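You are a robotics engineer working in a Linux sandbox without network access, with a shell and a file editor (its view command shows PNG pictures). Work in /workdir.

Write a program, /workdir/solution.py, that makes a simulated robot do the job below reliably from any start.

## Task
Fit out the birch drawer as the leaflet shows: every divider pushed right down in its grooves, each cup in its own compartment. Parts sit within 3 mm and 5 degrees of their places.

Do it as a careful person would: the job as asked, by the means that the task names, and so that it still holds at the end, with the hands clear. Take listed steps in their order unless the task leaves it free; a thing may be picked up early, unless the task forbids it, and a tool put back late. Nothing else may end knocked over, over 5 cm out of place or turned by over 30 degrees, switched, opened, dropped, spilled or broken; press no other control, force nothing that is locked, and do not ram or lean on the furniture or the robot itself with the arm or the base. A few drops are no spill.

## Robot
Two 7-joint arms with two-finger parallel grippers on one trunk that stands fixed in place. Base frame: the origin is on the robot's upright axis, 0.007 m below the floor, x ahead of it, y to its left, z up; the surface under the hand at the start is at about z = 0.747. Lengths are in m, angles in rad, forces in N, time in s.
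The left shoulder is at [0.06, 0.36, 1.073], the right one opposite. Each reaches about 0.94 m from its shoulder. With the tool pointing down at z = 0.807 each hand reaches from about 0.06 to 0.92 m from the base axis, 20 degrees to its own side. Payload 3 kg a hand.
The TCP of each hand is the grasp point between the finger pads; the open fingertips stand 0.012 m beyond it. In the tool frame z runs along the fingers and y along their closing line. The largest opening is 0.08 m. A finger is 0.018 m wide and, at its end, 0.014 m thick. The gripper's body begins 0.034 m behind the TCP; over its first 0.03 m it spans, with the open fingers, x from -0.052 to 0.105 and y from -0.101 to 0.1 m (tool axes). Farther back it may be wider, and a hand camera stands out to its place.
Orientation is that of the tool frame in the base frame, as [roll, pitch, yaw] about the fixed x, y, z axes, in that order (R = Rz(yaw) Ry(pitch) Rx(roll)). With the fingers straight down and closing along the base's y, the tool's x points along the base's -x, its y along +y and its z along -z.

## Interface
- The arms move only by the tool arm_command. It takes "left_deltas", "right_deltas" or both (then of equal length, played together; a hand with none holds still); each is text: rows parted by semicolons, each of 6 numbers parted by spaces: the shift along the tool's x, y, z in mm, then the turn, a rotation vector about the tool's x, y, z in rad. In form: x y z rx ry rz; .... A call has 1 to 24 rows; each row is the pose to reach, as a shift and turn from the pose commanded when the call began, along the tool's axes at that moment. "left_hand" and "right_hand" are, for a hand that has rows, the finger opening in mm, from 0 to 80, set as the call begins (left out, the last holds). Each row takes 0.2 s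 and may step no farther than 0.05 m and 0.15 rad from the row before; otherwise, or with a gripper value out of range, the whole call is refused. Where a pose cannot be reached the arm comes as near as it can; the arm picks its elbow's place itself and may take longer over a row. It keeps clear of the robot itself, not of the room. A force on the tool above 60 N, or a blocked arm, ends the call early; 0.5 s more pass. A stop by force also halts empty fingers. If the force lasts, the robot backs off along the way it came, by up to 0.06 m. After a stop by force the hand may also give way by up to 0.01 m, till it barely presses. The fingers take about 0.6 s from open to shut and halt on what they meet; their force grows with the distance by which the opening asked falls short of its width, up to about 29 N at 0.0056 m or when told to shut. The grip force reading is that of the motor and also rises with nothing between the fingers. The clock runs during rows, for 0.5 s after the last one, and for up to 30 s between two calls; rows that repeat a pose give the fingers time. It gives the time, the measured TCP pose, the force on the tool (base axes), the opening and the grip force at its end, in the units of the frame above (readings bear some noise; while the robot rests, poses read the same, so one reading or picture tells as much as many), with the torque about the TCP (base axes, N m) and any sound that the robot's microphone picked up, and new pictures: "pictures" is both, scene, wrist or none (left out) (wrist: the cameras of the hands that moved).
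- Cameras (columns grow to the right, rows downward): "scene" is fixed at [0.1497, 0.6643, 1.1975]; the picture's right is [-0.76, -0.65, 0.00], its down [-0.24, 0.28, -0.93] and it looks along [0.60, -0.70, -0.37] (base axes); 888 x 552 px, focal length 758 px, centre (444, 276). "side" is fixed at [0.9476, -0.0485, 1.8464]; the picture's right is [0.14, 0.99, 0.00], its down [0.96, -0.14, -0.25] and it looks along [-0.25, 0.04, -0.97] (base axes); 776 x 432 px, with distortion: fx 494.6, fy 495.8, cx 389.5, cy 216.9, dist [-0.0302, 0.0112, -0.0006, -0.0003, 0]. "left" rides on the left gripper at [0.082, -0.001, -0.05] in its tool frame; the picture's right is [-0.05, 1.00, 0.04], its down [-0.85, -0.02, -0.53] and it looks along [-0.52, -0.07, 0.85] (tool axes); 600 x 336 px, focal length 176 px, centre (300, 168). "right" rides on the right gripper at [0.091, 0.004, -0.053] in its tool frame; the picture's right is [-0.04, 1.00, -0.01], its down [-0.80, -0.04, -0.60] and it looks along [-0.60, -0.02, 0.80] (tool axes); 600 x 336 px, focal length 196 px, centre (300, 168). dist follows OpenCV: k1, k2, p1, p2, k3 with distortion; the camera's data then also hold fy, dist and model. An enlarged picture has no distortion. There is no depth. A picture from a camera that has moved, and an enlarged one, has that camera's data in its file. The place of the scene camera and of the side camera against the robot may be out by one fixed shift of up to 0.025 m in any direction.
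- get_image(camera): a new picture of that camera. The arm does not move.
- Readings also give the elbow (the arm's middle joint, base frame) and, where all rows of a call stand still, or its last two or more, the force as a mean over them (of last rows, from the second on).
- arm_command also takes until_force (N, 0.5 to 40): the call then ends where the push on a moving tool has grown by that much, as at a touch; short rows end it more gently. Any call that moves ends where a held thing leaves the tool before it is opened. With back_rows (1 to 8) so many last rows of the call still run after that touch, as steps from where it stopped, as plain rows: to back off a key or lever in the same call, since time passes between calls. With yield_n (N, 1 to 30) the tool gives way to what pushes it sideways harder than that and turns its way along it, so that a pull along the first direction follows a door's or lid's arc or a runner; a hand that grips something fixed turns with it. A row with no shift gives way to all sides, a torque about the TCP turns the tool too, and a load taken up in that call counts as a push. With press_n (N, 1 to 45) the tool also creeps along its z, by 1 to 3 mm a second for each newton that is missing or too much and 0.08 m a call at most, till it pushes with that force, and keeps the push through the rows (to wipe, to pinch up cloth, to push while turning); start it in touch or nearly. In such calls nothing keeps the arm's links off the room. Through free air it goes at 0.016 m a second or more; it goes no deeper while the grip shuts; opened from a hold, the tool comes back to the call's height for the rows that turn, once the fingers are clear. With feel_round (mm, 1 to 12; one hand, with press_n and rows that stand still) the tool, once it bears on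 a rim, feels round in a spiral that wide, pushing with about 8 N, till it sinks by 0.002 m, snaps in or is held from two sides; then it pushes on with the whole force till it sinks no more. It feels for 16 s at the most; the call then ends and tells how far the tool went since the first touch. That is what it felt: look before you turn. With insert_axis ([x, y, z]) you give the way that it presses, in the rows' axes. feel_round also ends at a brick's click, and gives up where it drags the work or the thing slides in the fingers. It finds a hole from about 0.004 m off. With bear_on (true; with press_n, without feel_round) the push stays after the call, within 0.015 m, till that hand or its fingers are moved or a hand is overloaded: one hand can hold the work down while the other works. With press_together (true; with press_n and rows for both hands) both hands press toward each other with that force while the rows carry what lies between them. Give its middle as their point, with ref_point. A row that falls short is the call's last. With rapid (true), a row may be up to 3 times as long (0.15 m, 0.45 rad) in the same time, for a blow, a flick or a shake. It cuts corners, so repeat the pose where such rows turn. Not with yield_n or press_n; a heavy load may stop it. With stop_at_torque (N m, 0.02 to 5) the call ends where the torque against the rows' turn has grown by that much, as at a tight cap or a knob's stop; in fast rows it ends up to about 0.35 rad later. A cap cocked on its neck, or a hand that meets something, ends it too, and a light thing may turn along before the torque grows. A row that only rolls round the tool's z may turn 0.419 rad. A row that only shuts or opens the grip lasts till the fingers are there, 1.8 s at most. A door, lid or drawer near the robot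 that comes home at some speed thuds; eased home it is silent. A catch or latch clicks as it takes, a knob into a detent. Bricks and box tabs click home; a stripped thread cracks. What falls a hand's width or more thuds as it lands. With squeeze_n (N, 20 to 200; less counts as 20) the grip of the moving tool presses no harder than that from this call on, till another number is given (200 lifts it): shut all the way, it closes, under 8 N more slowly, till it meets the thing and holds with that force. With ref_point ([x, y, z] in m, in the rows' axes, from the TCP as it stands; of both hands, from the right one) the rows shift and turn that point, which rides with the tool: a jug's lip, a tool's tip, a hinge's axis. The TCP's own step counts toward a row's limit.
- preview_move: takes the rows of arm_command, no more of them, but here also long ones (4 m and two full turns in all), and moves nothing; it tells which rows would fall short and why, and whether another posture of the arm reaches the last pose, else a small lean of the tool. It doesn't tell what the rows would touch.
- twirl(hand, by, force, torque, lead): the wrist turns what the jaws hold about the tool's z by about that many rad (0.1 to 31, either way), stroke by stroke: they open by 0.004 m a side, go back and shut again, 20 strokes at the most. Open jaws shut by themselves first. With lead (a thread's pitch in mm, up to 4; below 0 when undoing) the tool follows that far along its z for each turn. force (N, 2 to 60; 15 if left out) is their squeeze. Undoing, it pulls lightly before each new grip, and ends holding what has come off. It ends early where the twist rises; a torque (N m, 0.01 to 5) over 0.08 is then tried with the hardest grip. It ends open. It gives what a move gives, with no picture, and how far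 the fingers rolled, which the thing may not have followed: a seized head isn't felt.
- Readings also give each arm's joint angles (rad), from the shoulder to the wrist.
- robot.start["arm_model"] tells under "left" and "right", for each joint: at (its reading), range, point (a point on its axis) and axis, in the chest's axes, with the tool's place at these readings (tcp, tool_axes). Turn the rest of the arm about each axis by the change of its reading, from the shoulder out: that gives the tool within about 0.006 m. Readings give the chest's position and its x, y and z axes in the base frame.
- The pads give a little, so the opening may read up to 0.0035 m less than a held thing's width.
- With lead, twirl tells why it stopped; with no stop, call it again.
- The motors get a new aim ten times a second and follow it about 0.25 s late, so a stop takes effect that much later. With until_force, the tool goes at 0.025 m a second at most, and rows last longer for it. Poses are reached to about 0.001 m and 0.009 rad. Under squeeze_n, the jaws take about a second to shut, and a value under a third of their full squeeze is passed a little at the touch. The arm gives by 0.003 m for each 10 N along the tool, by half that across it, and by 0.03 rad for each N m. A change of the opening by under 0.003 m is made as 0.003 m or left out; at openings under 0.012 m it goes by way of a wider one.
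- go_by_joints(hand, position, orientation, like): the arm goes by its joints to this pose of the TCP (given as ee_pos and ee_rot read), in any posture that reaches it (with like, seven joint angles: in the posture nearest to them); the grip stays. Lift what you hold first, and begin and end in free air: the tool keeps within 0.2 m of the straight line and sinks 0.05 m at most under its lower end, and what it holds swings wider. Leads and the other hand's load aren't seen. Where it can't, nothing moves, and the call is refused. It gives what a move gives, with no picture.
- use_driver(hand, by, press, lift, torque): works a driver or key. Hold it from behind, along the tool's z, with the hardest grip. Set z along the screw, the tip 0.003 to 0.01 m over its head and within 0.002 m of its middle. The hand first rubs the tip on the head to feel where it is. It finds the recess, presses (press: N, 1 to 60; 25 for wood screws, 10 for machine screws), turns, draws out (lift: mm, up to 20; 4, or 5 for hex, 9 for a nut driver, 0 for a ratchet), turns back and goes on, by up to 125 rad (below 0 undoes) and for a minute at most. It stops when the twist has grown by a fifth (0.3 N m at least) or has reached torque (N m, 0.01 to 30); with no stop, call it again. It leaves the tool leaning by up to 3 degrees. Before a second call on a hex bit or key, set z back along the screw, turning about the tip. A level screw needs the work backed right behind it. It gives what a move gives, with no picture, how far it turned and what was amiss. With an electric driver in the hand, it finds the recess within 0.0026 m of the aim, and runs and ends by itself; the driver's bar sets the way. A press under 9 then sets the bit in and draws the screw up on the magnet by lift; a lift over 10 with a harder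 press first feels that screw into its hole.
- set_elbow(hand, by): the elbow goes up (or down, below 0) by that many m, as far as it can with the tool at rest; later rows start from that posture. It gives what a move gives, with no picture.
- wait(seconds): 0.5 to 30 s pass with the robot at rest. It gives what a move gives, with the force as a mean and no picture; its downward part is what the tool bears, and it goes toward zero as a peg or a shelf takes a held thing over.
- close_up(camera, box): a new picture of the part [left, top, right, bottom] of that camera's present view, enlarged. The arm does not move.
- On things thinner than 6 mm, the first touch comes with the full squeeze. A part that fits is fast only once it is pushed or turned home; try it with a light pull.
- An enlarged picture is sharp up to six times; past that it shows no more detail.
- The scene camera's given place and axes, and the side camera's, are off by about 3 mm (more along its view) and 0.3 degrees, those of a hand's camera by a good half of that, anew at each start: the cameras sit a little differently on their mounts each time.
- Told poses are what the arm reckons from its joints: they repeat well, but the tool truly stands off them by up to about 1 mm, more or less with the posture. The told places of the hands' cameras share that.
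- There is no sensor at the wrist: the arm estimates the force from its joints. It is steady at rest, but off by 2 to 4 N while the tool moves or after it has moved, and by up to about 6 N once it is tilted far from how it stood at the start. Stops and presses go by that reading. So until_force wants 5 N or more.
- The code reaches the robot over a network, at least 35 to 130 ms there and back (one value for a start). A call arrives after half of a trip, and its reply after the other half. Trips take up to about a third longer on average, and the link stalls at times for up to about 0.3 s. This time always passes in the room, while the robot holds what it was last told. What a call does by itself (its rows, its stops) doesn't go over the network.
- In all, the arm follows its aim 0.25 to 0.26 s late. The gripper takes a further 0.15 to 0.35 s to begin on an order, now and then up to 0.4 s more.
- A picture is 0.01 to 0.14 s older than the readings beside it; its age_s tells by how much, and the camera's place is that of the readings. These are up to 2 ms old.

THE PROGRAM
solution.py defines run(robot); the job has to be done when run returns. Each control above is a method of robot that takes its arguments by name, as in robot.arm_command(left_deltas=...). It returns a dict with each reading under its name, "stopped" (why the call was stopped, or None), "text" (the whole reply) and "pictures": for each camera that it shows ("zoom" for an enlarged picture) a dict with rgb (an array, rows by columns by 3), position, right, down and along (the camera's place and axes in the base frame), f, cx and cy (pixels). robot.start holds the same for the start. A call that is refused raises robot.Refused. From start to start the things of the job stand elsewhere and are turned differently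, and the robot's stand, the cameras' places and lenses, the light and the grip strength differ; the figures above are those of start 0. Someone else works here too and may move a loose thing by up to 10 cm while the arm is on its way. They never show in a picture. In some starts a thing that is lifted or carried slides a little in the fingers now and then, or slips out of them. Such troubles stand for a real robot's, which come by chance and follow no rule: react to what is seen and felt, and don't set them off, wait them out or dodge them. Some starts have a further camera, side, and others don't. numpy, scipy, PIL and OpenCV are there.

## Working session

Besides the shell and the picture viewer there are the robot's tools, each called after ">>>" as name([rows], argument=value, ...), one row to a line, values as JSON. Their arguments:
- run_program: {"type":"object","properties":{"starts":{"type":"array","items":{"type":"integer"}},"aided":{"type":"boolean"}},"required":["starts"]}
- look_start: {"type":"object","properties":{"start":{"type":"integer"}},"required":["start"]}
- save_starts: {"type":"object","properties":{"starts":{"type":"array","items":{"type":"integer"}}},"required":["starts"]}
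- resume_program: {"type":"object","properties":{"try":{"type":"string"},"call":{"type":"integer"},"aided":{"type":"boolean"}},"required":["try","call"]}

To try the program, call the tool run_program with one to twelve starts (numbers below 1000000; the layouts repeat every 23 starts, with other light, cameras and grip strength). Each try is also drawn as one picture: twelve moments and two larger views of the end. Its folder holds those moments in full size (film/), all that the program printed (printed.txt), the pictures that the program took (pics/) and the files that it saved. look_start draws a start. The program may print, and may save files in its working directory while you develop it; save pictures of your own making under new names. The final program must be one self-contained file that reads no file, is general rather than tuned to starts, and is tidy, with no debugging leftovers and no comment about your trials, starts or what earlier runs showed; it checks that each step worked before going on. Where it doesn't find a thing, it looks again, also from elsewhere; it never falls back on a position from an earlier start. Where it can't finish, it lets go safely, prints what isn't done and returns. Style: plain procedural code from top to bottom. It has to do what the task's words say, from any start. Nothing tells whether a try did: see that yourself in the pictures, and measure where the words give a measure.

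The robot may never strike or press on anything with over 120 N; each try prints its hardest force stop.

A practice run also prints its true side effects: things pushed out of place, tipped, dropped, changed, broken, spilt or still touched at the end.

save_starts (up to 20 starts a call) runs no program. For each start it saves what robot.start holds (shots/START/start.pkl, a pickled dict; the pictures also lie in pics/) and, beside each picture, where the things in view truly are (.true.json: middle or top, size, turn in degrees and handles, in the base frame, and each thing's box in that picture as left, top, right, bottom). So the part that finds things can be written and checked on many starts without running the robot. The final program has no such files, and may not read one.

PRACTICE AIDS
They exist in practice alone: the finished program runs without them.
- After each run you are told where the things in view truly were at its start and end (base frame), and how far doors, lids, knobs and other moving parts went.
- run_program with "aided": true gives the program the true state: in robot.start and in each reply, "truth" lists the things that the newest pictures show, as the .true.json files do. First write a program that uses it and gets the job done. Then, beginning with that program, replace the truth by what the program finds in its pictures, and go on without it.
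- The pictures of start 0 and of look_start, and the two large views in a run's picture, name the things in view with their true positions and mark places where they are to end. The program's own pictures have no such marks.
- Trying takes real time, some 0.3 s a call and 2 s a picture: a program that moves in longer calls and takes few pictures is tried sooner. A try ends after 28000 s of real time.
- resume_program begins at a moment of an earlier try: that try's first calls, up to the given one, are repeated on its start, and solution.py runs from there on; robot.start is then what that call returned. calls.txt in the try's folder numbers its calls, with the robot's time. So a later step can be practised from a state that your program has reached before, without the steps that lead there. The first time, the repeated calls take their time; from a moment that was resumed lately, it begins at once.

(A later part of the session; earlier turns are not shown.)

```bash
cd /workdir && cat src/20_vision.py src/30_look.py
```

```text
# ---------------------------------------------------------------- shapes

def grooved_line(start, end, grooves):
    """Corners from start to end, with grooves cut to the left at these distances from the middle."""
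    start, end = np.array(start), np.array(end)
    along = (end - start) / norm(end - start)
    deep = np.array([-along[1], along[0]]) * GROOVE_DEPTH
    corners = [start]
    for at in sorted(grooves):
        near, far = ((start + end) / 2 + along * (at + side * GROOVE_WIDTH / 2) for side in (-1, 1))
        corners += [near, near + deep, far + deep, far]
    return corners


def ring(corners, z):
    points = np.c_[corners, np.full(len(corners), z)]
    return np.stack([points, np.roll(points, -1, 0)], 1)


def prism(corners, bottom, top):
    low, high = ring(corners, bottom), ring(corners, top)
    return np.concatenate([high, low, np.stack([low[:, 0], high[:, 0]], 1)])


def make_shapes():
    """Edges and solid boxes of each kind of thing, about the middle of its underside."""
    columns, rows = COLUMN * np.array([-1.5, -0.5, 0.5, 1.5]), ROW * np.array([-1, 0, 1])
    shapes = {}
    for kind, grooves in (('rail', columns), ('grooved', rows), ('short', np.zeros(0))):
        x, y = LENGTH[kind] / 2, THICK / 2
        corners = grooved_line([-x, -y], [x, -y], grooves) + [[x, -y]] + grooved_line([x, y], [-x, y], grooves) + [[-x, y]]
        starts, ends = np.r_[-x, grooves + GROOVE_WIDTH / 2], np.r_[grooves - GROOVE_WIDTH / 2, x]
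        boxes = [[[a, -y, 0], [b, y, HEIGHT]] for a, b in zip(starts, ends)]
        boxes.append([[-x, GROOVE_DEPTH - y, 0], [x, y - GROOVE_DEPTH, HEIGHT]])
        shapes[kind] = {'edges': prism(corners, 0, HEIGHT), 'boxes': np.array(boxes)}

    a, b, top = DRAWER_DEPTH / 2, DRAWER_WIDTH / 2, DRAWER_HEIGHT
    x, y = a - WALL, b - WALL
    sides = np.r_[GROOVED_X + rows, RAIL_X]
    inner = (grooved_line([-x, -y], [-x, y], columns) + grooved_line([-x, y], [x, y], sides)
             + grooved_line([x, y], [x, -y], columns) + grooved_line([x, -y], [-x, -y], -sides))
    boxes = [[[-a, -b, 0], [a, b, FLOOR]]]
    for side in (-1, 1):
        boxes.append([[side * (x + GROOVE_DEPTH), -b, 0], [side * a, b, top]])
        boxes.append([[-a, side * (y + GROOVE_DEPTH), 0], [a, side * b, top]])
        for u, v in zip(np.r_[-b, columns + GROOVE_WIDTH / 2], np.r_[columns - GROOVE_WIDTH / 2, b]):
            boxes.append([[side * x, u, 0], [side * a, v, top]])
        for u, v in zip(np.r_[-a, sides + GROOVE_WIDTH / 2], np.r_[sides - GROOVE_WIDTH / 2, a]):
            boxes.append([[u, side * y, 0], [v, side * b, top]])
    outer = prism([[-a, -b], [a, -b], [a, b], [-a, b]], 0, top)
    shapes['drawer'] = {'edges': np.concatenate([outer, prism(inner, FLOOR, top)]), 'boxes': np.sort(boxes, 1)}

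    angles = np.linspace(0, 2 * np.pi, 48, endpoint=False)
    circle = np.c_[np.cos(angles), np.sin(angles)]
    rings = ((CUP_RADIUS, CUP_HEIGHT), (CUP_RADIUS - CUP_WALL, CUP_HEIGHT), (CUP_RADIUS - 0.0006, 0.0006))
    shapes['cup'] = {'edges': np.concatenate([ring(circle * radius, z) for radius, z in rings]),
                     'boxes': np.array([[[-u, -v, 0], [u, v, CUP_HEIGHT]] for u, v in circle[2:11:2] * CUP_RADIUS])}

    y, z = LEAFLET_WIDTH / 2, LEAFLET_HEIGHT
    shapes['leaflet'] = {'edges': np.roll(ring([[-y, 0], [y, 0], [y, z], [-y, z]], 0), 1, 2), 'boxes': np.array([[[0, -y, 0], [0.1, y, z]]])}
    return shapes


SHAPES = make_shapes()


def shape(kind, scale=None):
    scale = 1 if kind == 'leaflet' else scale or S['scale']
    return SHAPES[kind]['edges'] * scale, SHAPES[kind]['boxes'] * scale


def along_edges(edges, counts):
    """So many evenly spread points on each edge, and the edge's direction at each."""
    index = np.repeat(np.arange(len(edges)), counts)
    share = (np.arange(len(index)) - np.repeat(np.cumsum(counts) - counts, counts) + 0.5) / counts[index]
    run = (edges[:, 1] - edges[:, 0])[index]
    return edges[index, 0] + run * share[:, None], run / norm(run, axis=1, keepdims=True)


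def finger_boxes(width):
    parts = ((0, 0.0145, -0.007, 0.0105), (0.005, 0.021, -0.017, -0.008), (0.011, 0.027, -0.035, -0.017))
    return np.sort([[[-0.0095, side * (width / 2 + inner), back], [0.0095, side * (width / 2 + outer), front]]
                    for side in (-1, 1) for inner, outer, back, front in parts], 1)


def hand_boxes(width):
    """Boxes round all that the hand hides from its camera, in the tool's axes."""
    body = [[[-0.022, -0.102, -0.11], [0.022, 0.102, -0.034]], [[-0.052, -0.018, -0.08], [-0.022, 0.018, -0.034]]]
    return np.concatenate([body, finger_boxes(width) + [[-0.001], [0.001]]])


# ---------------------------------------------------------------- pictures

def eye_of(picture):
    axes = Rotation.from_matrix(np.c_[picture['right'], picture['down'], picture['along']]).as_matrix()
    return pose(picture['position'], axes)


def project(view, points):
    """Pixel places of points, counted so that the first pixel's middle is 0."""
    local = carry(inv(view['eye']), points)
    return local[..., :2] / np.maximum(local[..., 2:], 1e-4) * view['f'] + view['centre'] - 0.5


def in_frame(view, pixels, margin=0):
    return ((pixels > margin) & (pixels < np.array(view['image'].shape[1::-1]) - 1 - margin)).all(-1)


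def read_pixels(image, pixels):
    flat = np.clip(pixels, -10, 10000).astype(np.float32).reshape(len(pixels), -1, 2)
    values = cv2.remap(image, flat, None, cv2.INTER_LINEAR, borderMode=cv2.BORDER_REPLICATE)
    return values.reshape(pixels.shape[:-1] + image.shape[2:])


def solid(thing):
    return thing['T'], shape(thing['kind'])[1]


def hidden(view, points, solids):
    """Which points lie behind the camera's own hand or one of the solids."""
    behind = np.zeros(len(points), bool)
    for T, boxes in list(solids) + view['blinds']:
        eye = carry(inv(T), view['eye'][:3, 3])
        rays = (carry(inv(T), points) - eye)[:, None] + 1e-12
        low, high = (boxes[:, 0] + 0.0001 - eye) / rays, (boxes[:, 1] - 0.0001 - eye) / rays
        enter, leave = np.minimum(low, high).max(2), np.maximum(low, high).min(2)
        behind |= ((enter < leave) & (enter < 1) & (leave > 0)).any(1)
    return behind


def edge_field(image, blur=0.8):
    """Edges as doubled directions (cos, sin), nearly 1 long on the crest of any clear edge."""
    image = cv2.GaussianBlur(image, (0, 0), blur)
    gx, gy = (cv2.Scharr(image, cv2.CV_32F, *order) / 32 for order in ((1, 0), (0, 1)))
    field = np.dstack([(gx * gx - gy * gy).sum(2), (2 * gx * gy).sum(2)])
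    power = norm(field, axis=2) + 1e-9
    strength = np.sqrt(power)
    crest = cv2.dilate(strength, np.ones((3, 3), np.uint8))
    weight = (strength / crest) ** 2 * strength / (strength + 2.5)
    return (field * (weight / power)[..., None]).astype(np.float32)


def doubled(directions):
    """Doubled direction of the normal to lines with these directions."""
    angle = 2 * np.arctan2(directions[..., 1], directions[..., 0])
    return -np.stack([np.cos(angle), np.sin(angle)], -1)


def detect(views, outline, z, centre, half, yaws, pitch, count=1, solids=()):
    """Best places (score, x, y, yaw) for a level outline at height z, within `half` of the centre."""
    radius = int(norm(outline[..., :2], axis=2).max() / pitch) + 2
    xs, ys = (c + pitch * np.arange(-int(h / pitch) - radius, int(h / pitch) + radius + 1) for c, h in zip(centre, half))
    grid = np.dstack(np.broadcast_arrays(xs[None], ys[:, None], z))
    total, number = 0, 0
    for view in views:
        pixels = project(view, grid)
        coarse = grid[::3, ::3]
        blind = hidden(view, coarse.reshape(-1, 3), solids).reshape(coarse.shape[:2]).astype(np.float32)
        seen = in_frame(view, pixels, 2) & (cv2.resize(blind, grid.shape[1::-1]) < 0.1)
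        shrink = pitch * view['f'] / norm(view['eye'][:3, 3] - [*centre, z])
        image = cv2.GaussianBlur(view['image'], (0, 0), 0.4 * shrink) if shrink > 1.3 else view['image']
        total, number = total + edge_field(read_pixels(image, pixels)) * seen[..., None], number + seen
    field = (total / np.maximum(number, 0.5 + len(views) / 2)[..., None]).astype(np.float32)

    lengths = norm(outline[:, 1] - outline[:, 0], axis=1)
    counts = np.ceil(lengths / (0.25 * pitch)).astype(int)
    points, directions = along_edges(outline, counts)
    weights = np.repeat(lengths / counts, counts)
    lengthwise = np.abs(directions[:, 0]) > 0.707
    best, best_yaw = np.full(grid.shape[:2], -1.0), np.zeros(grid.shape[:2])
    for yaw in yaws:
        R = turn(UP * yaw)
        cells = np.rint(points @ R.T / pitch).astype(int) + radius
        score = 1
        for group in (lengthwise, ~lengthwise):
            kernel = np.zeros((2 * radius + 1, 2 * radius + 1, 2), np.float32)
            marks = doubled(directions[group] @ R.T) * (weights[group] / weights[group].sum())[:, None]
            np.add.at(kernel, (cells[group, 1], cells[group, 0]), marks)
            score = score * np.maximum(sum(cv2.filter2D(field[..., k], -1, kernel[..., k]) for k in (0, 1)), 0)
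        best_yaw[score > best] = yaw
        best = np.maximum(best, score)
    peaks = best == cv2.dilate(best, np.ones((5, 5), np.uint8))
    rows, columns = np.nonzero(peaks[radius:-radius, radius:-radius])
    found = [(np.sqrt(best[r, c]), xs[c], ys[r], best_yaw[r, c]) for r, c in zip(rows + radius, columns + radius)]
    return sorted(found, reverse=True)[:count]


def visible_marks(view, edges, T, solids, spacing=4.0):
    """Points and directions, a few pixels apart, on those edges of a thing at T that the view shows."""
    lengths = norm(edges[:, 1] - edges[:, 0], axis=1)
    nearest = norm(carry(T, edges.mean(1)) - view['eye'][:3, 3], axis=1)
    counts = np.clip(lengths * view['f'] / nearest / spacing + 0.3, 0, 250).astype(int)
    points, directions = along_edges(edges, counts)
    pixels = project(view, carry(T, points))
    stride = norm(project(view, carry(T, points + directions * np.repeat(lengths / np.maximum(counts, 1), counts)[:, None])) - pixels, axis=1)
    keep = in_frame(view, pixels, 4) & (np.diff(np.floor(np.cumsum(np.minimum(stride / spacing, 1))), prepend=0) > 0)
    keep[keep] = ~hidden(view, carry(T, points[keep]), solids)
    return points[keep], directions[keep]


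def find_edges(view, points, directions, reach):
    """For points on edges: how far off, in pixels, the picture has edges, how strong they are,
    and by how many pixels each point's edge moves with the point."""
    pixels = project(view, points)
    tangent = project(view, points + 1e-4 * directions) - pixels
    tangent /= norm(tangent, axis=1, keepdims=True) + 1e-12
    normal = tangent[:, ::-1] * [-1, 1]
    slope = np.stack([((project(view, points + 1e-5 * axis) - pixels) * normal).sum(1) / 1e-5 for axis in np.eye(3)], 1)
    steps = np.arange(-reach - 1.5, reach + 1.6, 0.5)
    spots = pixels[:, None, None] + steps[:, None, None] * normal[:, None, None] + np.array([[-1.2], [0], [1.2]]) * tangent[:, None, None]
    profile = read_pixels(view['smooth'], spots).mean(2)
    rise = norm(profile[:, 2:] - profile[:, :-2], axis=2)
    before, here, after = rise[:, :-2], rise[:, 1:-1], rise[:, 2:]
    crest = (here > before) & (here >= after) & (here > 2.0)
    offsets = steps[2:-2] + 0.25 * (after - before) / np.maximum(2 * here - before - after, 1e-6)
    return np.where(crest, offsets, 0), np.where(crest, here, 0), slope


def fit_edges(views, edges, boxes, T, give, reach=3.0, solids=()):
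    """Moves a shape from T till its edges lie on those in the views. `give` tells how far it may
    shift and turn along its own axes, and grow. Gives pose, growth and the share of edges found."""
    give = np.array(give, float) + 1e-9
    moved, growth, share = np.zeros(7), 1.0, 0.0
    for width in (reach, max(0.6 * reach, 1.5), 1.5, 1.0):
        offsets, strengths, slopes = [], [], []
        for view in views:
            points, directions = visible_marks(view, edges * growth, T, list(solids) + [(T, boxes * growth)])
            if len(points):
                offset, strength, slope = find_edges(view, carry(T, points), directions @ T[:3, :3].T, np.ceil(2 * width))
                slope = slope @ T[:3, :3]
                offsets.append(offset)
                strengths.append(strength)
                slopes.append(np.c_[slope, np.cross(points, slope), (points * slope).sum(1)])
        if sum(map(len, offsets)) < 12:
            return T, growth, 0.0
        offsets, strengths, J = np.vstack(offsets), np.vstack(strengths), np.vstack(slopes) * give
        trust = strengths / (strengths + 6)
        step, each = np.zeros(7), np.arange(len(J))
        for _ in range(5):
            misses = offsets - (J @ step)[:, None]
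            merit = trust / (1 + (misses / width) ** 2) ** 2
            pick = merit.argmax(1)
            weight = merit[each, pick] * 4 / width ** 2
            step = np.linalg.solve(J.T @ (J * weight[:, None]) + np.eye(7), J.T @ (weight * offsets[each, pick]) - moved)
        moved += step
        T = T @ pose((step * give)[:3], turn((step * give)[3:6]))
        growth *= 1 + step[6] * give[6]
        share = ((np.abs(misses) < 0.9) & (strengths > 2.5)).any(1).mean()
    return T, growth, share


def best_shift(views, edges, boxes, T, shifts, solids=()):
    """The score and the pose, among T shifted along its own axes, whose edges lie best on those in the views."""
    total, count = np.zeros(len(shifts)), 1e-9
    for view in views:
        points, directions = visible_marks(view, edges, T, list(solids) + [(T, boxes)], spacing=8.0)
        if len(points):
            tangents = project(view, carry(T, points + 1e-4 * directions)) - project(view, carry(T, points))
            field = read_pixels(view['field'], project(view, carry(T, points + shifts[:, None])))
            total, count = total + (field * doubled(tangents)).sum((1, 2)), count + len(points)
    return total.max() / count, T @ pose(shifts[total.argmax()])


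def lattice(halves, step):
    axes = [np.arange(-round(half / step), round(half / step) + 1) * step for half in halves]
    return np.stack(np.meshgrid(*axes), -1).reshape(-1, 3)


# ---------------------------------------------------------------- looking

def other(hand):
    return HANDS[hand == 'left']


def side_of(hand):
    return 1 if hand == 'left' else -1


def park(hand):
    goal = pose([0.35, 0.34 * side_of(hand), 1.06], tool_axes(0))
    if norm(gap(S['aim'][hand], goal)[0]) > 0.02:
        travel(hand, goal, goal[2, 3])


def snap(hand, points=None, most=4.0):
    """A view from a hand's camera, enlarged as far as the points, if any, allow."""
    camera = S['camera'][hand]
    size, zoom = camera['size'], 1.0
    if points is not None:
        pixels = np.clip(project(dict(camera, eye=tool(hand) @ camera['mount']), points), 0, size)
        low, high = pixels.min(0), pixels.max(0)
        zoom = min(most, *(size / (high - low + 1)))
    if zoom < 1.1:
        picture = S['robot'].get_image(camera=hand)['pictures'][hand]
    else:
        corner = np.clip((low + high - size / zoom) / 2, 0, size - size / zoom)
        picture = S['robot'].close_up(camera=hand, box=np.r_[corner, corner + size / zoom].tolist())['pictures']['zoom']
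    T = eye_of(picture) @ inv(camera['told'])
    image = picture['rgb'].astype(np.float32)
    return {'image': image, 'smooth': cv2.GaussianBlur(image, (0, 0), 0.6), 'field': edge_field(image),
            'f': picture['f'], 'centre': np.array([picture['cx'], picture['cy']]),
            'eye': T @ camera['mount'], 'tool': T, 'blinds': [(T, hand_boxes(opening(hand)))]}


def viewpoint(hand, target, yaw, tilt, distance):
    """The tool pose at which the camera faces along yaw and sees the target at that tilt from plumb."""
    axes = tool_axes(yaw, max(0.44 - tilt, -0.4))
    eye = target + distance * turn(UP * yaw) @ [-np.sin(tilt), 0, np.cos(tilt)]
    return pose(eye - axes @ S['camera'][hand]['mount'][:3, 3], axes)


def look(hand, target, yaw, tilt, distance):
    """Aims the camera at the target, as near to that tilt as the arm allows."""
    park(other(hand))
    for lean in np.arange(tilt, 1.0, 0.05):
        goal = viewpoint(hand, target, yaw, lean, distance)
        if reaches(hand, goal, 0.70):
            return travel(hand, goal, S['table'] + 0.18, rest=3)
    return False


def watch(hand, T):
    """Brings the idle hand to where it sees the face of a board at T, from its own side of the table."""
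    options = []
    for yaw in -side_of(hand) * np.radians(np.arange(30, 151, 5)):
        goal = viewpoint(hand, np.r_[T[:2, 3], S['table'] + 0.08], yaw, 1.15, 0.35)
        if reaches(hand, goal, 0.69) and goal[0, 3] < 0.8 and overhang(carry(goal, hand_points(hand, 0.08))) < 0.07:
            options.append((abs(np.cos(yaw - yaw_of(T))) ** 2 + 0.1 * abs(yaw), goal))
    travel(hand, min(options, key=lambda option: option[0])[1], S['table'] + 0.18, width=0.08, rest=3)


def calibrate(hand):
    """Finds how the camera truly sits on the hand, from the edges of the fingers."""
    travel(hand, pose([0.45, 0.3 * side_of(hand), 0.97], tool_axes(0, 0.7)), 0.97, rest=3, width=0.08)
    view = snap(hand, tool(hand)[None, :3, 3], 2.2)
    edges = np.array([[[9, 2, 9.54], [9, 13, 9.54]], [[9, 9.4, -4], [9, 9.4, 8.5]], [[9, 14.29, -4], [9, 14.29, 8.5]],
                      [[-9, 1, -5.48], [-9, 5.5, -5.48]], [[-7, 8.46, -5.48], [7, 8.46, -5.48]]]) / 1000 + [0, opening(hand) / 2, 0]
    edges, boxes = np.concatenate([edges, edges * [1, -1, 1]]), np.zeros((0, 2, 3))
    view['blinds'] = []
    T = best_shift([view], edges, boxes, view['tool'], lattice([0.005] * 3, 0.0004))[1]
    T, _, share = fit_edges([view], edges, boxes, T, [0.002] * 3 + [0.0023] * 3 + [0], reach=2.0)
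    if share > 0.4:
        S['camera'][hand]['mount'] = inv(T) @ view['eye']
    return share


def outline(kind, scale=None):
    edges = shape(kind, scale)[0]
    return edges[(edges[..., 2] > edges[..., 2].max() - 1e-6).all(1)]


def corners(kind, T, margin=0.0):
    boxes = shape(kind)[1]
    low, high = boxes[:, 0].min(0) - [margin, margin, 0], boxes[:, 1].max(0) + [margin, margin, 0]
    return carry(T, np.stack(np.meshgrid(*zip(low, high)), -1).reshape(-1, 3))


def find_drawer():
    """Finds the drawer, and with it the table's height and the scale of the kit."""
    for hand, y in (('left', 0.0), ('right', -0.1), ('left', 0.25), ('right', -0.3)):
        look(hand, [0.66, y, S['table'] + DRAWER_HEIGHT], -0.3 * side_of(hand), 0.3, 0.42)
        wide = snap(hand)
        yaws = np.radians(np.arange(-36, 37, 2))
        score, x, y, yaw, scale = max(
            detect([wide], outline('drawer', s), S['table'] + DRAWER_HEIGHT * s, (0.64, y), (0.2, 0.35), yaws, 0.004)[0] + (s,)
            for s in np.arange(0.88, 1.13, 0.02))
        if score < 0.35:
            continue
        T, growth, _ = fit_edges([wide], *shape('drawer', scale), upright(x, y, S['table'], yaw), [0.01, 0.01, 0, 0, 0, 0.05, 0.03])
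        S['scale'] = scale = scale * growth
        look(hand, carry(T, [-0.02, 0, DRAWER_HEIGHT]), -0.3 * side_of(hand), 0.3, 0.18)
        views = [snap(hand)]
        # One view leaves the distance open: a nearer one picks it along that view's rays.
        eye, trials = wide['eye'][:3, 3], []
        for k in np.arange(0.92, 1.08, 0.003):
            placed = pose(eye + (T[:3, 3] - eye) * k, T[:3, :3])
            trials.append(best_shift(views, *shape('drawer', scale * k), placed, lattice([0.002, 0.002, 0], 0.001)) + (scale * k,))
        _, T, scale = max(trials, key=lambda trial: trial[0])
        T, growth, share = fit_edges(views + [wide], *shape('drawer', scale), T, [0.01, 0.01, 0.01, 0, 0, 0.05, 0.03])
        if share > 0.3:
            S.update(drawer={'kind': 'drawer', 'T': T}, scale=scale * growth, table=T[2, 3])
            return wide
    raise Stuck('the drawer was not found')


def find_leaflet(view):
    trials = []
    for yaw in np.radians(np.arange(-25, 26, 1)):
        T = upright(*carry(S['drawer']['T'], [0.3, 0, 0]), yaw) @ pose(np.zeros(3), turn([0, LEAFLET_LEAN, 0]))
        trials.append(best_shift([view], *shape('leaflet'), T, lattice([0.14, 0.22, 0], 0.003) @ T[:3, :3], [solid(S['drawer'])]))
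    score, T = max(trials, key=lambda trial: trial[0])
    log('leaflet %.2f' % score, T[:3, 3] * 1000, np.degrees(yaw_of(T)))
    S['leaflet'] = {'kind': 'leaflet', 'T': T}


def survey_views():
    views = []
    middle = S['drawer']['T'][:3, 3]
    for hand in HANDS:
        for x, y in ((-0.15, 0.11), (0.02, 0.11), (0.2, 0.11), (0.2, 0.36), (0.02, 0.36), (-0.15, 0.33)):
            target = middle + [x, y * side_of(hand), 0.05]
            viewer = hand if target[1] * side_of(hand) > -0.1 else other(hand)
            look(viewer, target, 0, 0.1, 0.26)
            views.append(snap(viewer, [target], 1.5))
    return views
```

```bash
cd /workdir && cat src/40_plan.py src/50_work.py src/80_setup.py
```

```text
# ---------------------------------------------------------------- planning

def box_points(boxes, spacing=0.011):
    points = []
    for low, high in boxes:
        axes = [np.linspace(a, b, int(np.ceil((b - a) / spacing)) + 1) for a, b in zip(low, high)]
        points.append(np.stack(np.meshgrid(*axes), -1).reshape(-1, 3))
    return np.concatenate(points)


def hand_points(hand, width):
    """Points all over the parts of the hand and its camera that could meet something."""
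    body = [[[-0.017, -0.1, -0.034], [0.017, 0.1, -0.034]], [[-0.028, -0.102, -0.06], [0.028, 0.102, -0.06]],
            [[-0.052, -0.015, -0.08], [-0.032, 0.015, -0.044]]]
    camera = carry(S['camera'][hand]['mount'], box_points([[[-0.015, -0.015, -0.028], [0.015, 0.015, 0]]]))
    return np.concatenate([box_points(body), box_points(finger_boxes(width)), camera])


def clearance(points, things):
    """How far the points keep from the table and from the things."""
    least = points[:, 2].min() - S['table']
    for T, boxes in map(solid, things):
        local = carry(inv(T), points)
        near = local[np.maximum(boxes[:, 0].min(0) - local, local - boxes[:, 1].max(0)).max(1) < least, None]
        if len(near):
            least = min(least, np.maximum(boxes[:, 0] - near, near - boxes[:, 1]).max(2).min())
    return least


def mark_ground():
    """Widens the ground known to be free of walls to all that lies between the robot and the kit."""
    points = [corners(thing['kind'], thing['T']) for thing in S['things'] + [S['drawer']]]
    points += [[S['shoulder'][hand] + [0, 0.05 * side_of(hand), 0] for hand in HANDS]]
    S['ground'] = np.concatenate([S['ground']] + points)
    S['border'] = ConvexHull(S['ground'][:, :2]).equations


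def overhang(points):
    return (points[:, :2] @ S['border'][:, :2].T + S['border'][:, 2]).max()


def others(thing):
    return [S['drawer'], S['leaflet']] + [each for each in S['things'] if each is not thing]


def choices(*values):
    return [grid.ravel() for grid in np.meshgrid(*values)]


def grips(kind):
    """Ways to take a standing thing: their costs, the tool in the thing's axes as the fingers shut,
    and the tool in these axes once the thing hangs free between the pads."""
    scale = S['scale']
    if kind == 'cup':
        angle, yaw, pitch = choices(np.radians(np.arange(0, 360, 15)), [-np.pi / 2, np.pi / 2], np.arange(-8, 9) / 10)
        at = np.c_[np.c_[np.cos(angle), np.sin(angle)] * (CUP_RADIUS - CUP_WALL / 2), np.full(len(angle), CUP_HEIGHT - 0.002)]
        grip = pose(at * scale, tool_axes(angle + yaw, pitch))
        return 4 * abs(pitch), grip, grip
    offsets = np.array({'rail': [0, 0.022, 0.058, 0.078, 0.098, 0.136, 0.158, 0.18], 'grooved': [0.02, 0.058], 'short': [0, 0.012]}[kind])
    rolls = np.arange(-16, 17) / 20 if kind == 'rail' else np.arange(-4, 5) / 10
    offset, depth, yaw, pitch, roll = choices(np.union1d(offsets, -offsets), [0.01, 0.005, 0.001], [0, np.pi], np.arange(-9, 10) / 10, rolls)
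    at = np.c_[offset * scale * np.cos(yaw), np.zeros(len(yaw)), HEIGHT * scale - depth]
    cost = 50 * abs(offset + 0.002) + 4 * abs(pitch) + 15 * abs(roll) + (0.01 - depth) ** 2 * 25000
    return cost, pose(at, tool_axes(yaw, pitch, roll)), pose(at, tool_axes(yaw, pitch))


def alike(thing, goal):
    """The poses in which a thing looks as it does at the goal; the long rail is never swung round."""
    poses = [goal @ upright(0, 0, 0, angle) for angle in np.radians(np.arange(0, 360, 15 if thing['kind'] == 'cup' else 180))]
    return [T for T in poses if thing['kind'] != 'rail' or T[:3, 0] @ thing['T'][:3, 0] >= 0]


def strain(hand, T):
    """A cost for a stretched arm or a wound-up wrist."""
    distance, roll, _ = posture(hand, T)
    return 30 * np.maximum(distance - 0.68, 0) + 0.2 * abs(roll) + 2 * np.maximum(abs(roll - ROLL_MIDDLE[hand]) - 2.3, 0)


def plans(thing, goals, limit):
    """The cheapest way, under the limit, to bring a thing to one of the goals: cost, hand, grip, hold and its pose there."""
    kind, around = thing['kind'], others(thing)
    ends = np.array([T for goal in goals for T in alike(thing, goal)])
    costs, all_grips, holds = grips(kind)
    starts, best = thing['T'] @ all_grips, None
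    for hand in HANDS:
        leaving = hand_points(hand, RELEASE[kind])
        cost = np.where(reaches(hand, starts), costs + strain(hand, starts) / 2, np.inf)
        for i in np.argsort(cost):
            if cost[i] >= limit:
                break
            stops = ends @ holds[i]
            total = np.where(reaches(hand, stops, STRETCH - 0.01), cost[i] + strain(hand, stops), np.inf)
            if total.min() >= limit:
                continue
            width = OPEN[kind] + 0.025 * norm(gap(all_grips[i], holds[i])[1])
            points = carry(starts[i], hand_points(hand, width))
            if clearance(points, around) < 0.002:
                continue
            if kind in ('cup', 'short'):
                total += 100 * max(overhang(points) - 0.05, 0)
            for k in np.argsort(total):
                if total[k] < limit and clearance(carry(stops[k], leaving), around) > 0.0025:
                    limit, best = total[k], (total[k], hand, width, all_grips[i], holds[i], ends[k])
    return best


def leaflet():
    """The leaflet's steps: name, kind and place in the drawer's axes."""
    steps = [('rail', 'rail', RAIL_X, 0, np.pi / 2)]
    steps += [('grooved divider', 'grooved', GROOVED_X, COLUMN * k, 0) for k in (1.5, 0.5, -0.5, -1.5)]
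    steps += [('back divider', 'short', BACK_X, COLUMN * k, 0) for k in (1.5, 0.5, -0.5)]
    steps += [('cross divider', 'short', GROOVED_X + ROW * row, COLUMN * k, np.pi / 2) for row, k in ((0, 2), (1, 1), (-1, -1), (0, -2))]
    steps += [(name, 'cup', BACK_X, COLUMN * k, 0) for name, k in (('white cup', 2), ('blue cup', 1), ('red cup', 0))]
    return [(name, kind, upright(*np.array([x, y, FLOOR]) * S['scale'], yaw)) for name, kind, x, y, yaw in steps]


# ---------------------------------------------------------------- handling

def carrying_height():
    return S['table'] + 0.15


def force(hand):
    return np.array(S['reading'][hand + '_force'])


def holds(hand, thing):
    return 0.001 < opening(hand) < 0.016


def relocate(views, thing, play):
    """Fits a standing thing anew, within `play` of where it was. Gives the share of its edges found."""
    solids = [solid(each) for each in others(thing) if each is not thing]
    spin = 0 if thing['kind'] == 'cup' else 0.05
    T = best_shift(views, *shape(thing['kind']), thing['T'], lattice([play, play, 0], play / 12), solids)[1]
    T, _, share = fit_edges(views, *shape(thing['kind']), T, [play, play, 0, 0, 0, spin, 0], solids=solids)
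    log('   relocate', thing['kind'], mm(thing['T'], T), '%.2f' % share)
    if share > 0.3:
        thing['T'] = T
    return share


def take(hand, thing, width, grip, hold):
    kind = thing['kind']
    park(other(hand))
    if not travel(hand, shifted(thing['T'] @ grip, UP * 0.08), carrying_height(), width=width, rest=2):
        raise Stuck('way')
    if relocate([snap(hand, corners(kind, thing['T'], 0.01))], thing, 0.006) < 0.3:
        raise Stuck('lost')
    goal = thing['T'] @ grip
    if not move(hand, shifted(goal, UP * 0.04), goal, until_force=8):
        raise Stuck('met')
    send(hand, [goal] * 4, width=0, touching=True)
    log('   shut', opening(hand), force(hand), S['reading'][hand + '_grip_force'])
    if not holds(hand, thing):
        raise Stuck('missed')
    thing['held'] = inv(hold)
    move(hand, shifted(goal, UP * 0.025), until_force=25)


def set_down(hand, thing, place):
    goal = place @ inv(thing['held'])
    if not travel(hand, shifted(goal, UP * 0.02), carrying_height()):
        raise Stuck('way')
    move(hand, shifted(goal, UP * 0.003), until_force=6)
    move(hand, shifted(goal, -UP * 0.001), step=0.001, until_force=6, touching=True)
    log('   down', force(hand), mm(goal, tool(hand)))
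    thing['T'] = place
    let_go(hand, thing)


def let_go(hand, thing):
    send(hand, [S['aim'][hand]] * 4, width=RELEASE[thing['kind']], touching=True)
    del thing['held']
    move(hand, shifted(S['aim'][hand], UP * 0.08), step=0.02, rest=2)


def tipped(place, half, lead, trail):
    """A board's pose with its lower corners at +half and -half shifted by lead and trail from their seats."""
    lead, trail = np.array(lead), np.array(trail)
    return place @ pose((lead + trail) / 2, turn(np.cross([0.5 / half, 0, 0], lead - trail)))


def seats(kind, place):
    """For the ends at +x and -x of a board: the middle of the groove's floor, and the groove's height."""
    scale, found = S['scale'], []
    for end in (1, -1):
        point = carry(S['drawer']['T'] @ place, [end * LENGTH[kind] / 2 * scale, 0, 0])
        seat = (point, (DRAWER_HEIGHT - FLOOR) * scale)
        for host in S['things']:
            if 'place' in host and host['kind'] in ('rail', 'grooved'):
                local = carry(inv(S['drawer']['T'] @ host['place']), point)
                if abs(local[1]) < THICK / 2 and abs(local[0]) < LENGTH[host['kind']] / 2 * scale:
                    seat = (carry(host['T'], local), HEIGHT * scale)
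        found.append(seat)
    return found


def fitted():
    return [thing for thing in S['things'] if 'place' in thing]


def measure_drawer(views):
    """Fits the drawer anew, and in it the dividers that have grooves. Gives the share of its edges found."""
    before = S['drawer']['T']
    solids = [solid(thing) for thing in S['things']]
    T = best_shift(views, *shape('drawer'), before, lattice([0.006, 0.006, 0], 0.0006), solids)[1]
    T, _, share = fit_edges(views, *shape('drawer'), T, [0.003, 0.003, 0.002, 0.003, 0.003, 0.02, 0], reach=4.0, solids=solids)
    log('   drawer', mm(before, T), '%.2f' % share)
    S['drawer']['T'] = T
    for thing in fitted():
        thing['T'] = T @ thing['place']
    for thing in fitted():
        if thing['kind'] in ('rail', 'grooved'):
            thing['T'] = fit_edges(views, *shape(thing['kind']), thing['T'], [0.0005, 0.0005, 0, 0, 0, 0.003, 0],
                                   solids=[solid(each) for each in others(thing)])[0]
    return share


def register(views):
    """Corrects the place of the camera that took these views by how they show the drawer."""
    drawer = S['drawer']
    edges = np.concatenate([carry(inv(drawer['T']) @ thing['T'], shape(thing['kind'])[0])
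                            for thing in [drawer] + fitted() if thing['kind'] in ('drawer', 'rail', 'grooved')])
    boxes, solids = shape('drawer')[1], [solid(thing) for thing in S['things']]
    across = lattice([0.005, 0.005, 0], 0.0004) @ (inv(drawer['T']) @ views[0]['eye'])[:3, :3].T
    T = best_shift(views, edges, boxes, drawer['T'], across, solids)[1]
    T, _, share = fit_edges(views, edges, boxes, T, [0.001] * 3 + [0.002] * 3 + [0], solids=solids)
    log('   register', mm(drawer['T'], T), '%.2f' % share)
    for view in views:
        view['eye'] = drawer['T'] @ inv(T) @ view['eye']


def side_views(hand, thing):
    """The idle hand's views of a thing and of the drawer under it."""
    T, kind = thing['T'], thing['kind']
    points = corners(kind, T, 0.012)
    points = np.concatenate([points + UP * 0.005, np.c_[points[:, :2], np.full(8, S['table'] + 0.04)]])
    ahead = carry(inv(T), points)[:, 0] > 0
    views = [snap(other(hand), part, 5.0) for part in ([points[ahead], points[~ahead]] if kind == 'rail' else [points])]
    for view in views:
        view['blinds'].append((tool(hand), hand_boxes(opening(hand))))
    register(views)
    return views


def measure_held(hand, thing, own, play):
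    """Finds how a thing sits in the fingers: across by the hand's own views, along and in height by the idle hand's."""
    T = own[0]['tool'] if own else tool(hand)
    thing['T'] = before = T @ thing['held']
    side = side_views(hand, thing)
    edges, boxes = shape(thing['kind'])
    solids = [solid(each) for each in others(thing)]
    reach = np.abs(edges[..., 0]).max()
    turns = np.arange(-round(play / 0.0008), round(play / 0.0008) + 1) * 0.0008 / reach
    found = max((best_shift(side, edges, boxes, T @ pose(np.zeros(3), turn([0, angle, 0])) @ thing['held'],
                            lattice([play, 0, play], 0.0005), solids) for angle in turns), key=lambda trial: trial[0])[1]
    if thing['kind'] == 'cup':
        found, _, share = fit_edges(own + side, edges, boxes, found, [0.003, 0.003, 0.003, 0.05, 0.05, 0, 0], reach=5.0, solids=solids)
    else:
        if own:
            found = fit_edges(own, edges, boxes, found, [0, 0.0004, 0, 0.002, 0, 0.004, 0], solids=solids)[0]
        found, _, share = fit_edges(side, edges, boxes, found, [0.002, 0, 0.002, 0, 0.02, 0, 0], solids=solids)
    log('   held', mm(before, found), '%.2f' % share)
    thing['T'], thing['held'] = found, inv(T) @ found
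    return share


def hover(hand, thing, goal):
    if not travel(hand, shifted(goal, UP * ((DRAWER_HEIGHT - FLOOR) * S['scale'] + 0.015)) @ inv(thing['held']), carrying_height()):
        raise Stuck('way')
    watch(other(hand), goal)
    if not holds(hand, thing):
        raise Stuck('slipped')
    thing['T'] = tool(hand) @ thing['held']
    own = [snap(hand)]
    measure_drawer(own)
    measure_held(hand, thing, own, 0.006)


def fit_divider(hand, thing, goal):
    kind, scale = thing['kind'], S['scale']
    place = inv(S['drawer']['T']) @ goal
    half = LENGTH[kind] / 2 * scale
    hover(hand, thing, goal)
    (front, front_height), (back, back_height) = seats(kind, place)
    goal = S['drawer']['T'] @ place
    goal = tipped(goal, half, *(carry(inv(goal), [front, back]) - [[half, 0, 0], [-half, 0, 0]]))
    log('   seat', mm(S['drawer']['T'] @ place, goal), 'span %.1f' % ((norm(front - back) - 2 * half) * 1000))
    sways = (0.001 + 0.013 * half) * np.array([0] + [1, 1, -1, -1] * 3 + [0])
    depths = np.linspace(-0.001, 0.0035, len(sways))
    if back_height > front_height:
        half = -half
    high, low = max(front_height, back_height), min(front_height, back_height)

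    def at(along, lead, trail, lead_sway=0.0, trail_sway=0.0):
        along *= np.sign(half)
        return tipped(goal, half, [along, lead_sway, min(lead, trail)], [along, trail_sway, trail]) @ inv(thing['held'])

    def ends(tag):
        log('   ' + tag, (carry(inv(goal) @ tool(hand) @ thing['held'], [[half, 0, 0], [-half, 0, 0]]) - [[half, 0, high], [-half, 0, low]]).ravel() * 1000, force(hand))

    move(hand, at(-0.001, high + 0.002, max(high + 0.002, low + 0.008)), rest=1)
    ends('A')
    move(hand, *[at(-0.001, high - depth, max(high, low + 0.006) - depth, lead_sway=sway) for sway, depth in zip(sways, depths)], touching=True)
    ends('B')
    move(hand, at(0.001, high - 0.0035, max(high, low + 0.006) - 0.0035), at(0.001, high - 0.0035, low + 0.0025),
         *[at(0.001, high - 0.0035, low - depth, trail_sway=sway) for sway, depth in zip(sways, depths)], at(0, high, low - 0.005), touching=True)
    ends('D')
    measure_held(hand, thing, [], 0.004)
    ends('D2')
    if carry(inv(goal) @ thing['T'], [[half, 0, 0], [-half, 0, 0]])[:, 2].max() > low - 0.002:
        raise Stuck('missed the groove')
    move(hand, at(0, high, low - 0.008), at(0, high, -0.003), step=0.004, until_force=10, touching=True)
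    ends('E')
    log('   depth %.1f' % ((inv(goal) @ tool(hand) @ thing['held'])[2, 3] * 1000))
    thing['T'], thing['place'] = goal, place
    let_go(hand, thing)


def fit_cup(hand, thing, goal):
    place = inv(S['drawer']['T']) @ goal
    hover(hand, thing, goal)
    goal = S['drawer']['T'] @ place
    move(hand, shifted(goal, UP * 0.06) @ inv(thing['held']), shifted(goal, -UP * 0.001) @ inv(thing['held']), step=0.005, until_force=8, touching=True)
    log('   cup', mm(goal, tool(hand) @ thing['held']), force(hand))
    thing['T'], thing['place'] = goal, place
    let_go(hand, thing)


def rest_places(thing):
    """Free places on the table, in front of the drawer, where a thing can be stood and taken afresh."""
    drawer = S['drawer']['T']
    ahead = -DRAWER_DEPTH / 2 * S['scale'] - 0.07
    middle = carry(inv(drawer), [0.45, 0, 0])[1]
    return [drawer @ upright(ahead, middle + y, 0, np.pi / 2) for y in (0,)]


def bring(name, kind, place):
    for _ in range(3):
        loose = [thing for thing in S['things'] if thing['kind'] == kind and 'place' not in thing and (kind != 'cup' or thing['name'] == name)]
        thing = min(loose, key=lambda thing: thing['T'][0, 3])
        plan = plans(thing, [S['drawer']['T'] @ place], 3.5)
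        direct = plan is not None
        plan = plan or plans(thing, rest_places(thing), 30)
        if plan is None:
            raise Stuck('no way to take the ' + name)
        cost, hand, width, grip, hold, goal = plan
        log(name, 'direct' if direct else 'relay', hand, 'cost %.1f' % cost, grip[:3, 3] * 1000, 'pitch %.2f roll %.2f' % (np.arcsin(hold[2, 0]), norm(gap(grip, hold)[1])))
        take(hand, thing, width, grip, hold)
        if not direct:
            set_down(hand, thing, goal)
            continue
        (fit_cup if kind == 'cup' else fit_divider)(hand, thing, goal)
        snap(hand)
        return


def set_up(robot):
    start = robot.start
    chest = pose(start['chest position'], np.array(start['chest axes']).T)
    S.clear()
    S.update(robot=robot, reading=start, shoulder={}, aim={}, trust={}, camera={}, things=[], table=TABLE, ground=np.zeros((0, 3)))
    for hand in HANDS:
        picture = start['pictures'][hand]
        mount = inv(tool(hand)) @ eye_of(picture)
        S['camera'][hand] = {'told': mount, 'mount': mount, 'f': picture['f'], 'size': np.array(picture['rgb'].shape[1::-1], float),
                             'centre': np.array([picture['cx'], picture['cy']])}
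        S['shoulder'][hand] = carry(chest, start['arm_model'][hand]['point'][0])
        S['aim'][hand], S['trust'][hand] = tool(hand), 2
```

```bash
cd /workdir && cat dev/debug.py dev/probe3.py dev/p.sh dev/lib.py dev/show.py dev/tr.py dev/t9.py dev/t11.py
```

```text
# ---- development hooks
import pickle, time, traceback
np.set_printoptions(precision=2, suppress=True, linewidth=200)
DBG = {'views': [], 'calls': 0, 'truth': {}, 'notes': []}
class Spy:
    def __init__(self, robot): self.r = robot; self.start = robot.start
    def __getattr__(self, name):
        f = getattr(self.r, name)
        if name == 'Refused': return f
        def call(**kw):
            r = f(**kw); DBG['calls'] += 1
            t = r.get('text', '')
            if name in ('arm_command', 'wait', 'go_by_joints'):
                extra = [l for l in t.split('\n') if l.strip() and not l.startswith(('time_s', 'left_', 'right_', 'chest', 'left joints', 'right joints'))]
                if r.get('stopped') or len(' '.join(extra)) > DBG.get('plain', 0): log('REPLY', r.get('stopped'), ' | '.join(extra)[:300])
            if 'truth' in r: DBG['last_truth'] = r['truth']
            return r
        return call
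def log(*a): print('[%d]' % DBG['calls'], *a, flush=True)
_snap = snap
def snap(hand, *a, **k):
    v = _snap(hand, *a, **k)
    DBG['views'].append(dict({key: v[key] for key in ('f', 'centre', 'eye', 'tool', 'blinds')}, png=cv2.imencode('.png', v['image'].astype(np.uint8))[1], hand=hand, call=DBG['calls'],
                             by=traceback.extract_stack()[-2].name, width=opening(hand), truth=DBG.get('last_truth'),
                             state=pickle.loads(pickle.dumps({key: S[key] for key in S if key not in ('robot', 'reading')}))))
    return v
KIND = {'long drawer rail': 'rail', 'grooved divider': 'grooved', 'short divider': 'short'}
def things_from_truth(truth):
    out = []
    for t in truth:
        k = KIND.get(t['name'], 'cup' if 'organizer cup' in t['name'] else None)
        if k:
            z = S['table'] + (0 if k == 'cup' else RACK_FLOOR * S['scale'])
            out.append(dict(kind=k, name=t['name'].replace('organizer ', ''), T=upright(*t['centre'][:2], z, yaw_of(S['drawer']['T']) if k == 'cup' else np.radians(t['yaw']))))
    return out
def dump():
    pickle.dump(dict(views=DBG['views'], notes=DBG['notes'], truth=S['robot'].start.get('truth'), state={key: S[key] for key in S if key not in ('robot', 'reading')}), open('data.pkl', 'wb'))
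def scene_zoom(P, k, name):
    c = S['robot'].start['pictures']['scene']
    u, v = project(dict(eye=eye_of(c), f=c['f'], centre=np.array([c['cx'], c['cy']])), np.array(P))
    H, W = c['rgb'].shape[:2]; w, h = W / k, H / k
    l = min(max(u - w / 2, 0), W - w); t = min(max(v - h / 2, 0), H - h)
    cv2.imwrite(name + '.png', S['robot'].close_up(camera='scene', box=[l, t, l + w, t + h])['pictures']['zoom']['rgb'][:, :, ::-1])
def mm(A, B):
    a, b = gap(A, B); return np.r_[a, b] * 1000

def run(robot):
    set_up(Spy(robot))
    try:
        for h in HANDS:
            log('calib', h, calibrate(h), mm(S['camera'][h]['told'], S['camera'][h]['mount']))
        find_leaflet(find_drawer())
        log('drawer', S['drawer']['T'][:3, 3] * 1000, S['scale'] * 404)
        log([t for t in robot.start['truth'] if t['name'] == 'birch drawer'])
        S['things'] = things_from_truth(robot.start['truth'])
        mark_ground()
        survey_views()
        for step in leaflet():
            bring(*step)
    except Stuck as e:
        log('STUCK', e)
        for h in HANDS: snap(h)
        S['robot'].get_image(camera='scene')
    finally:
        dump()
        print(' ' * 2500)
#!/bin/bash
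grep -v "^ *$" /workdir/runs/$1/printed.txt | sed 's/  */ /g; s/\[ /[/g; s/the force on the tool changed by as much as was asked.*/FORCE/' | cut -c1-${W:-170}
import glob,pickle,sys,time
sys.path.insert(0,'/workdir/dev')
from mont import mont
for f in sorted(glob.glob('/workdir/src/*.py')): exec(compile(open(f).read(),f,'exec'))
np.set_printoptions(precision=4,suppress=True,linewidth=160)
def mkview(p):
    im=p['rgb'].astype(np.float32)
    return dict(image=im,smooth=cv2.GaussianBlur(im,(0,0),0.6),eye=eye_of(p),f=p['f'],centre=np.array([p['cx'],p['cy']]),tool=p['tool'],blinds=[(p['tool'],hand_boxes(p['width']))],hand=p['hand'],tag=p.get('tag'),width=p['width'])
def sets():
    for f in sorted(glob.glob('/workdir/runs/00[67]_start*/data.pkl')):
        d=pickle.load(open(f,'rb')); d['views']=[mkview(p) for p in d['pics']]; d['name']=f.split('/')[-2]; yield d
def draw(view,items,k=2,solids=()):
    im=cv2.resize(view['image'].astype(np.uint8),None,fx=k,fy=k,interpolation=cv2.INTER_CUBIC)[:,:,::-1].copy()
    for edges,boxes,T in items:
        p,_=visible_marks(view,edges,T,list(solids)+[(T2,b) for _,b,T2 in items])
        if len(p)==0: continue
        for u,v in (project(view,carry(T,p))+0.5)*k-0.5:
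            cv2.circle(im,(int(round(u)),int(round(v))),1 if k>1.5 else 0,(255,0,255),-1)
    return im
def item(kind,T,s): return SHAPES[kind]['edges']*s,SHAPES[kind]['boxes']*s,T
def top_outline(kind,s):
    e=SHAPES[kind]['edges']; return e[(e[:,:,2]>e[:,:,2].max()-1e-6).all(1)]*s
def log(*a): print(*a)
def mm(A,B):
    a,b=gap(A,B); return np.r_[a,b]*1000
def loadrun(name):
    d=pickle.load(open(glob.glob(f'/workdir/runs/{name}/data.pkl')[0],'rb'))
    return d
def V(v,state=True):
    v=dict(v); im=cv2.imdecode(v['png'],1).astype(np.float32)
    v.update(image=im,smooth=cv2.GaussianBlur(im,(0,0),0.6),field=edge_field(im))
    if state: S.update(pickle.loads(pickle.dumps(v['state'])))
    return v
def bgr(v): return cv2.imdecode(v['png'],1)[:,:,::-1].copy()
def at_call(d,*calls): return [v for c in calls for v in d['views'] if v['call']==c]
exec(open('/workdir/dev/lib.py').read())
d=loadrun(sys.argv[1]); ims=[]
for v in at_call(d,*map(int,sys.argv[3:])):
    im=bgr(v); cv2.putText(im,str(v['call']),(4,16),0,0.6,(0,255,255),2); ims.append(im)
mont(ims,'/workdir/dev/'+sys.argv[2],3 if len(ims)>4 else 2)
exec(open('/workdir/dev/lib.py').read())
d=loadrun(sys.argv[1]); seen=set()
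for v in d['views']:
    for t in v['truth'] or []:
        k=(t['name'],tuple(t['centre']),t['yaw'],t['tilt'],tuple(t['foot_top_z']))
        if k not in seen and v['call']>=int(sys.argv[2]) and v['call']<=int(sys.argv[3]): print(v['call'],*k)
        seen.add(k)
exec(open('/workdir/dev/lib.py').read())
import json
KIND={'long drawer rail':'rail','grooved divider':'grooved','short divider':'short','birch drawer':'drawer'}
def world(i):
    seen={}
    for f in glob.glob(f'/workdir/shots/{i}/pics/*.true.json'):
        for t in json.load(open(f))['things']: seen[(t['name'],tuple(t['centre']))]=t
    S['things']=[]
    for t in seen.values():
        k=KIND.get(t['name'],'cup' if 'organizer cup' in t['name'] else None)
        if not k: continue
        T=upright(*t['centre'][:2],t['foot_top_z'][0],np.radians(t['yaw']))
        if k=='drawer':
            S.update(drawer=dict(kind=k,T=upright(*T[:3,3],np.radians(t['yaw']%180-90))),scale=t['size'][0]/0.404,table=T[2,3])
        else: S['things'].append(dict(kind=k,T=T,name=t['name'].replace('organizer ','')))
    for t in S['things']:
        if t['kind']=='cup': t['T']=upright(*t['T'][:3,3],yaw_of(S['drawer']['T']))
    st=pickle.load(open(f'/workdir/shots/{i}/start.pkl','rb')); S['reading']=st
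    S['camera']={h:dict(mount=inv(tool(h))@eye_of(st['pictures'][h])) for h in HANDS}
    x,y,a=LEAF[i]; S['leaflet']=dict(kind='leaflet',T=upright(x,y,S['table'],np.radians(a))@pose([0,0,0],turn([0,.54,0])))
    S['ground']=np.zeros((0,3)); mark_ground()
LEAF=[(.912,-.035,-1),(.952,-.165,-8),(.927,-.135,0),(.958,-.05,-5),(.924,-.33,-13),(.98,-.04,-8),(.915,-.07,-7),(.963,0,0),(.935,-.07,-5),(.963,-.045,-7),(.94,-.125,-1),(.965,.05,-6)]
S['shoulder']={'left':np.array([.06,.36,1.073]),'right':np.array([.06,-.36,1.073])}
def desc(p):
    if p is None: return 'NONE'
    c,h,w,g,ho,T=p
    roll=np.degrees(norm(gap(g,ho)[1])); pitch=np.degrees(np.arcsin(ho[2,0]))
    return '%s%.1f(%d,%d,%d)'%(h[0],c,g[0,3]*1000,round(pitch),round(roll)) if c>1.3 else h[0]
if __name__=='__main__':
  for i in range(12):
    world(i); line=str(i); t0=time.time()
    for name,kind,P in leaflet():
        goal=S['drawer']['T']@P
        c=[t for t in S['things'] if t['kind']==kind and 'place' not in t and (kind!='cup' or t['name']==name)]
        c=sorted(c,key=lambda t:min(norm(t['T'][:3,3]-S['shoulder'][h]) for h in HANDS))[0]
        line+=' '+desc(plans(c,[goal])); c['T']=goal; c['place']=P
    print(line,'%.0fs'%(time.time()-t0))
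__name__='x'
exec(open('/workdir/dev/t9.py').read())
for i in range(12):
    world(i); line=str(i); t0=time.time()
    for name,kind,P in leaflet():
        goal=S['drawer']['T']@P
        c=[t for t in S['things'] if t['kind']==kind and 'place' not in t and (kind!='cup' or t['name']==name)]
        c=min(c,key=lambda t:t['T'][0,3])
        p=plans(c,[goal],3.5); line+=' '
        if p is None:
            p=plans(c,rest_places(c),30); line+=desc(p)+'>'
            if p: c['T']=p[4]; p=plans(c,[goal],3.5)
        line+=desc(p); c['T']=goal; c['place']=P
    print(line,'%.0fs'%(time.time()-t0))
```

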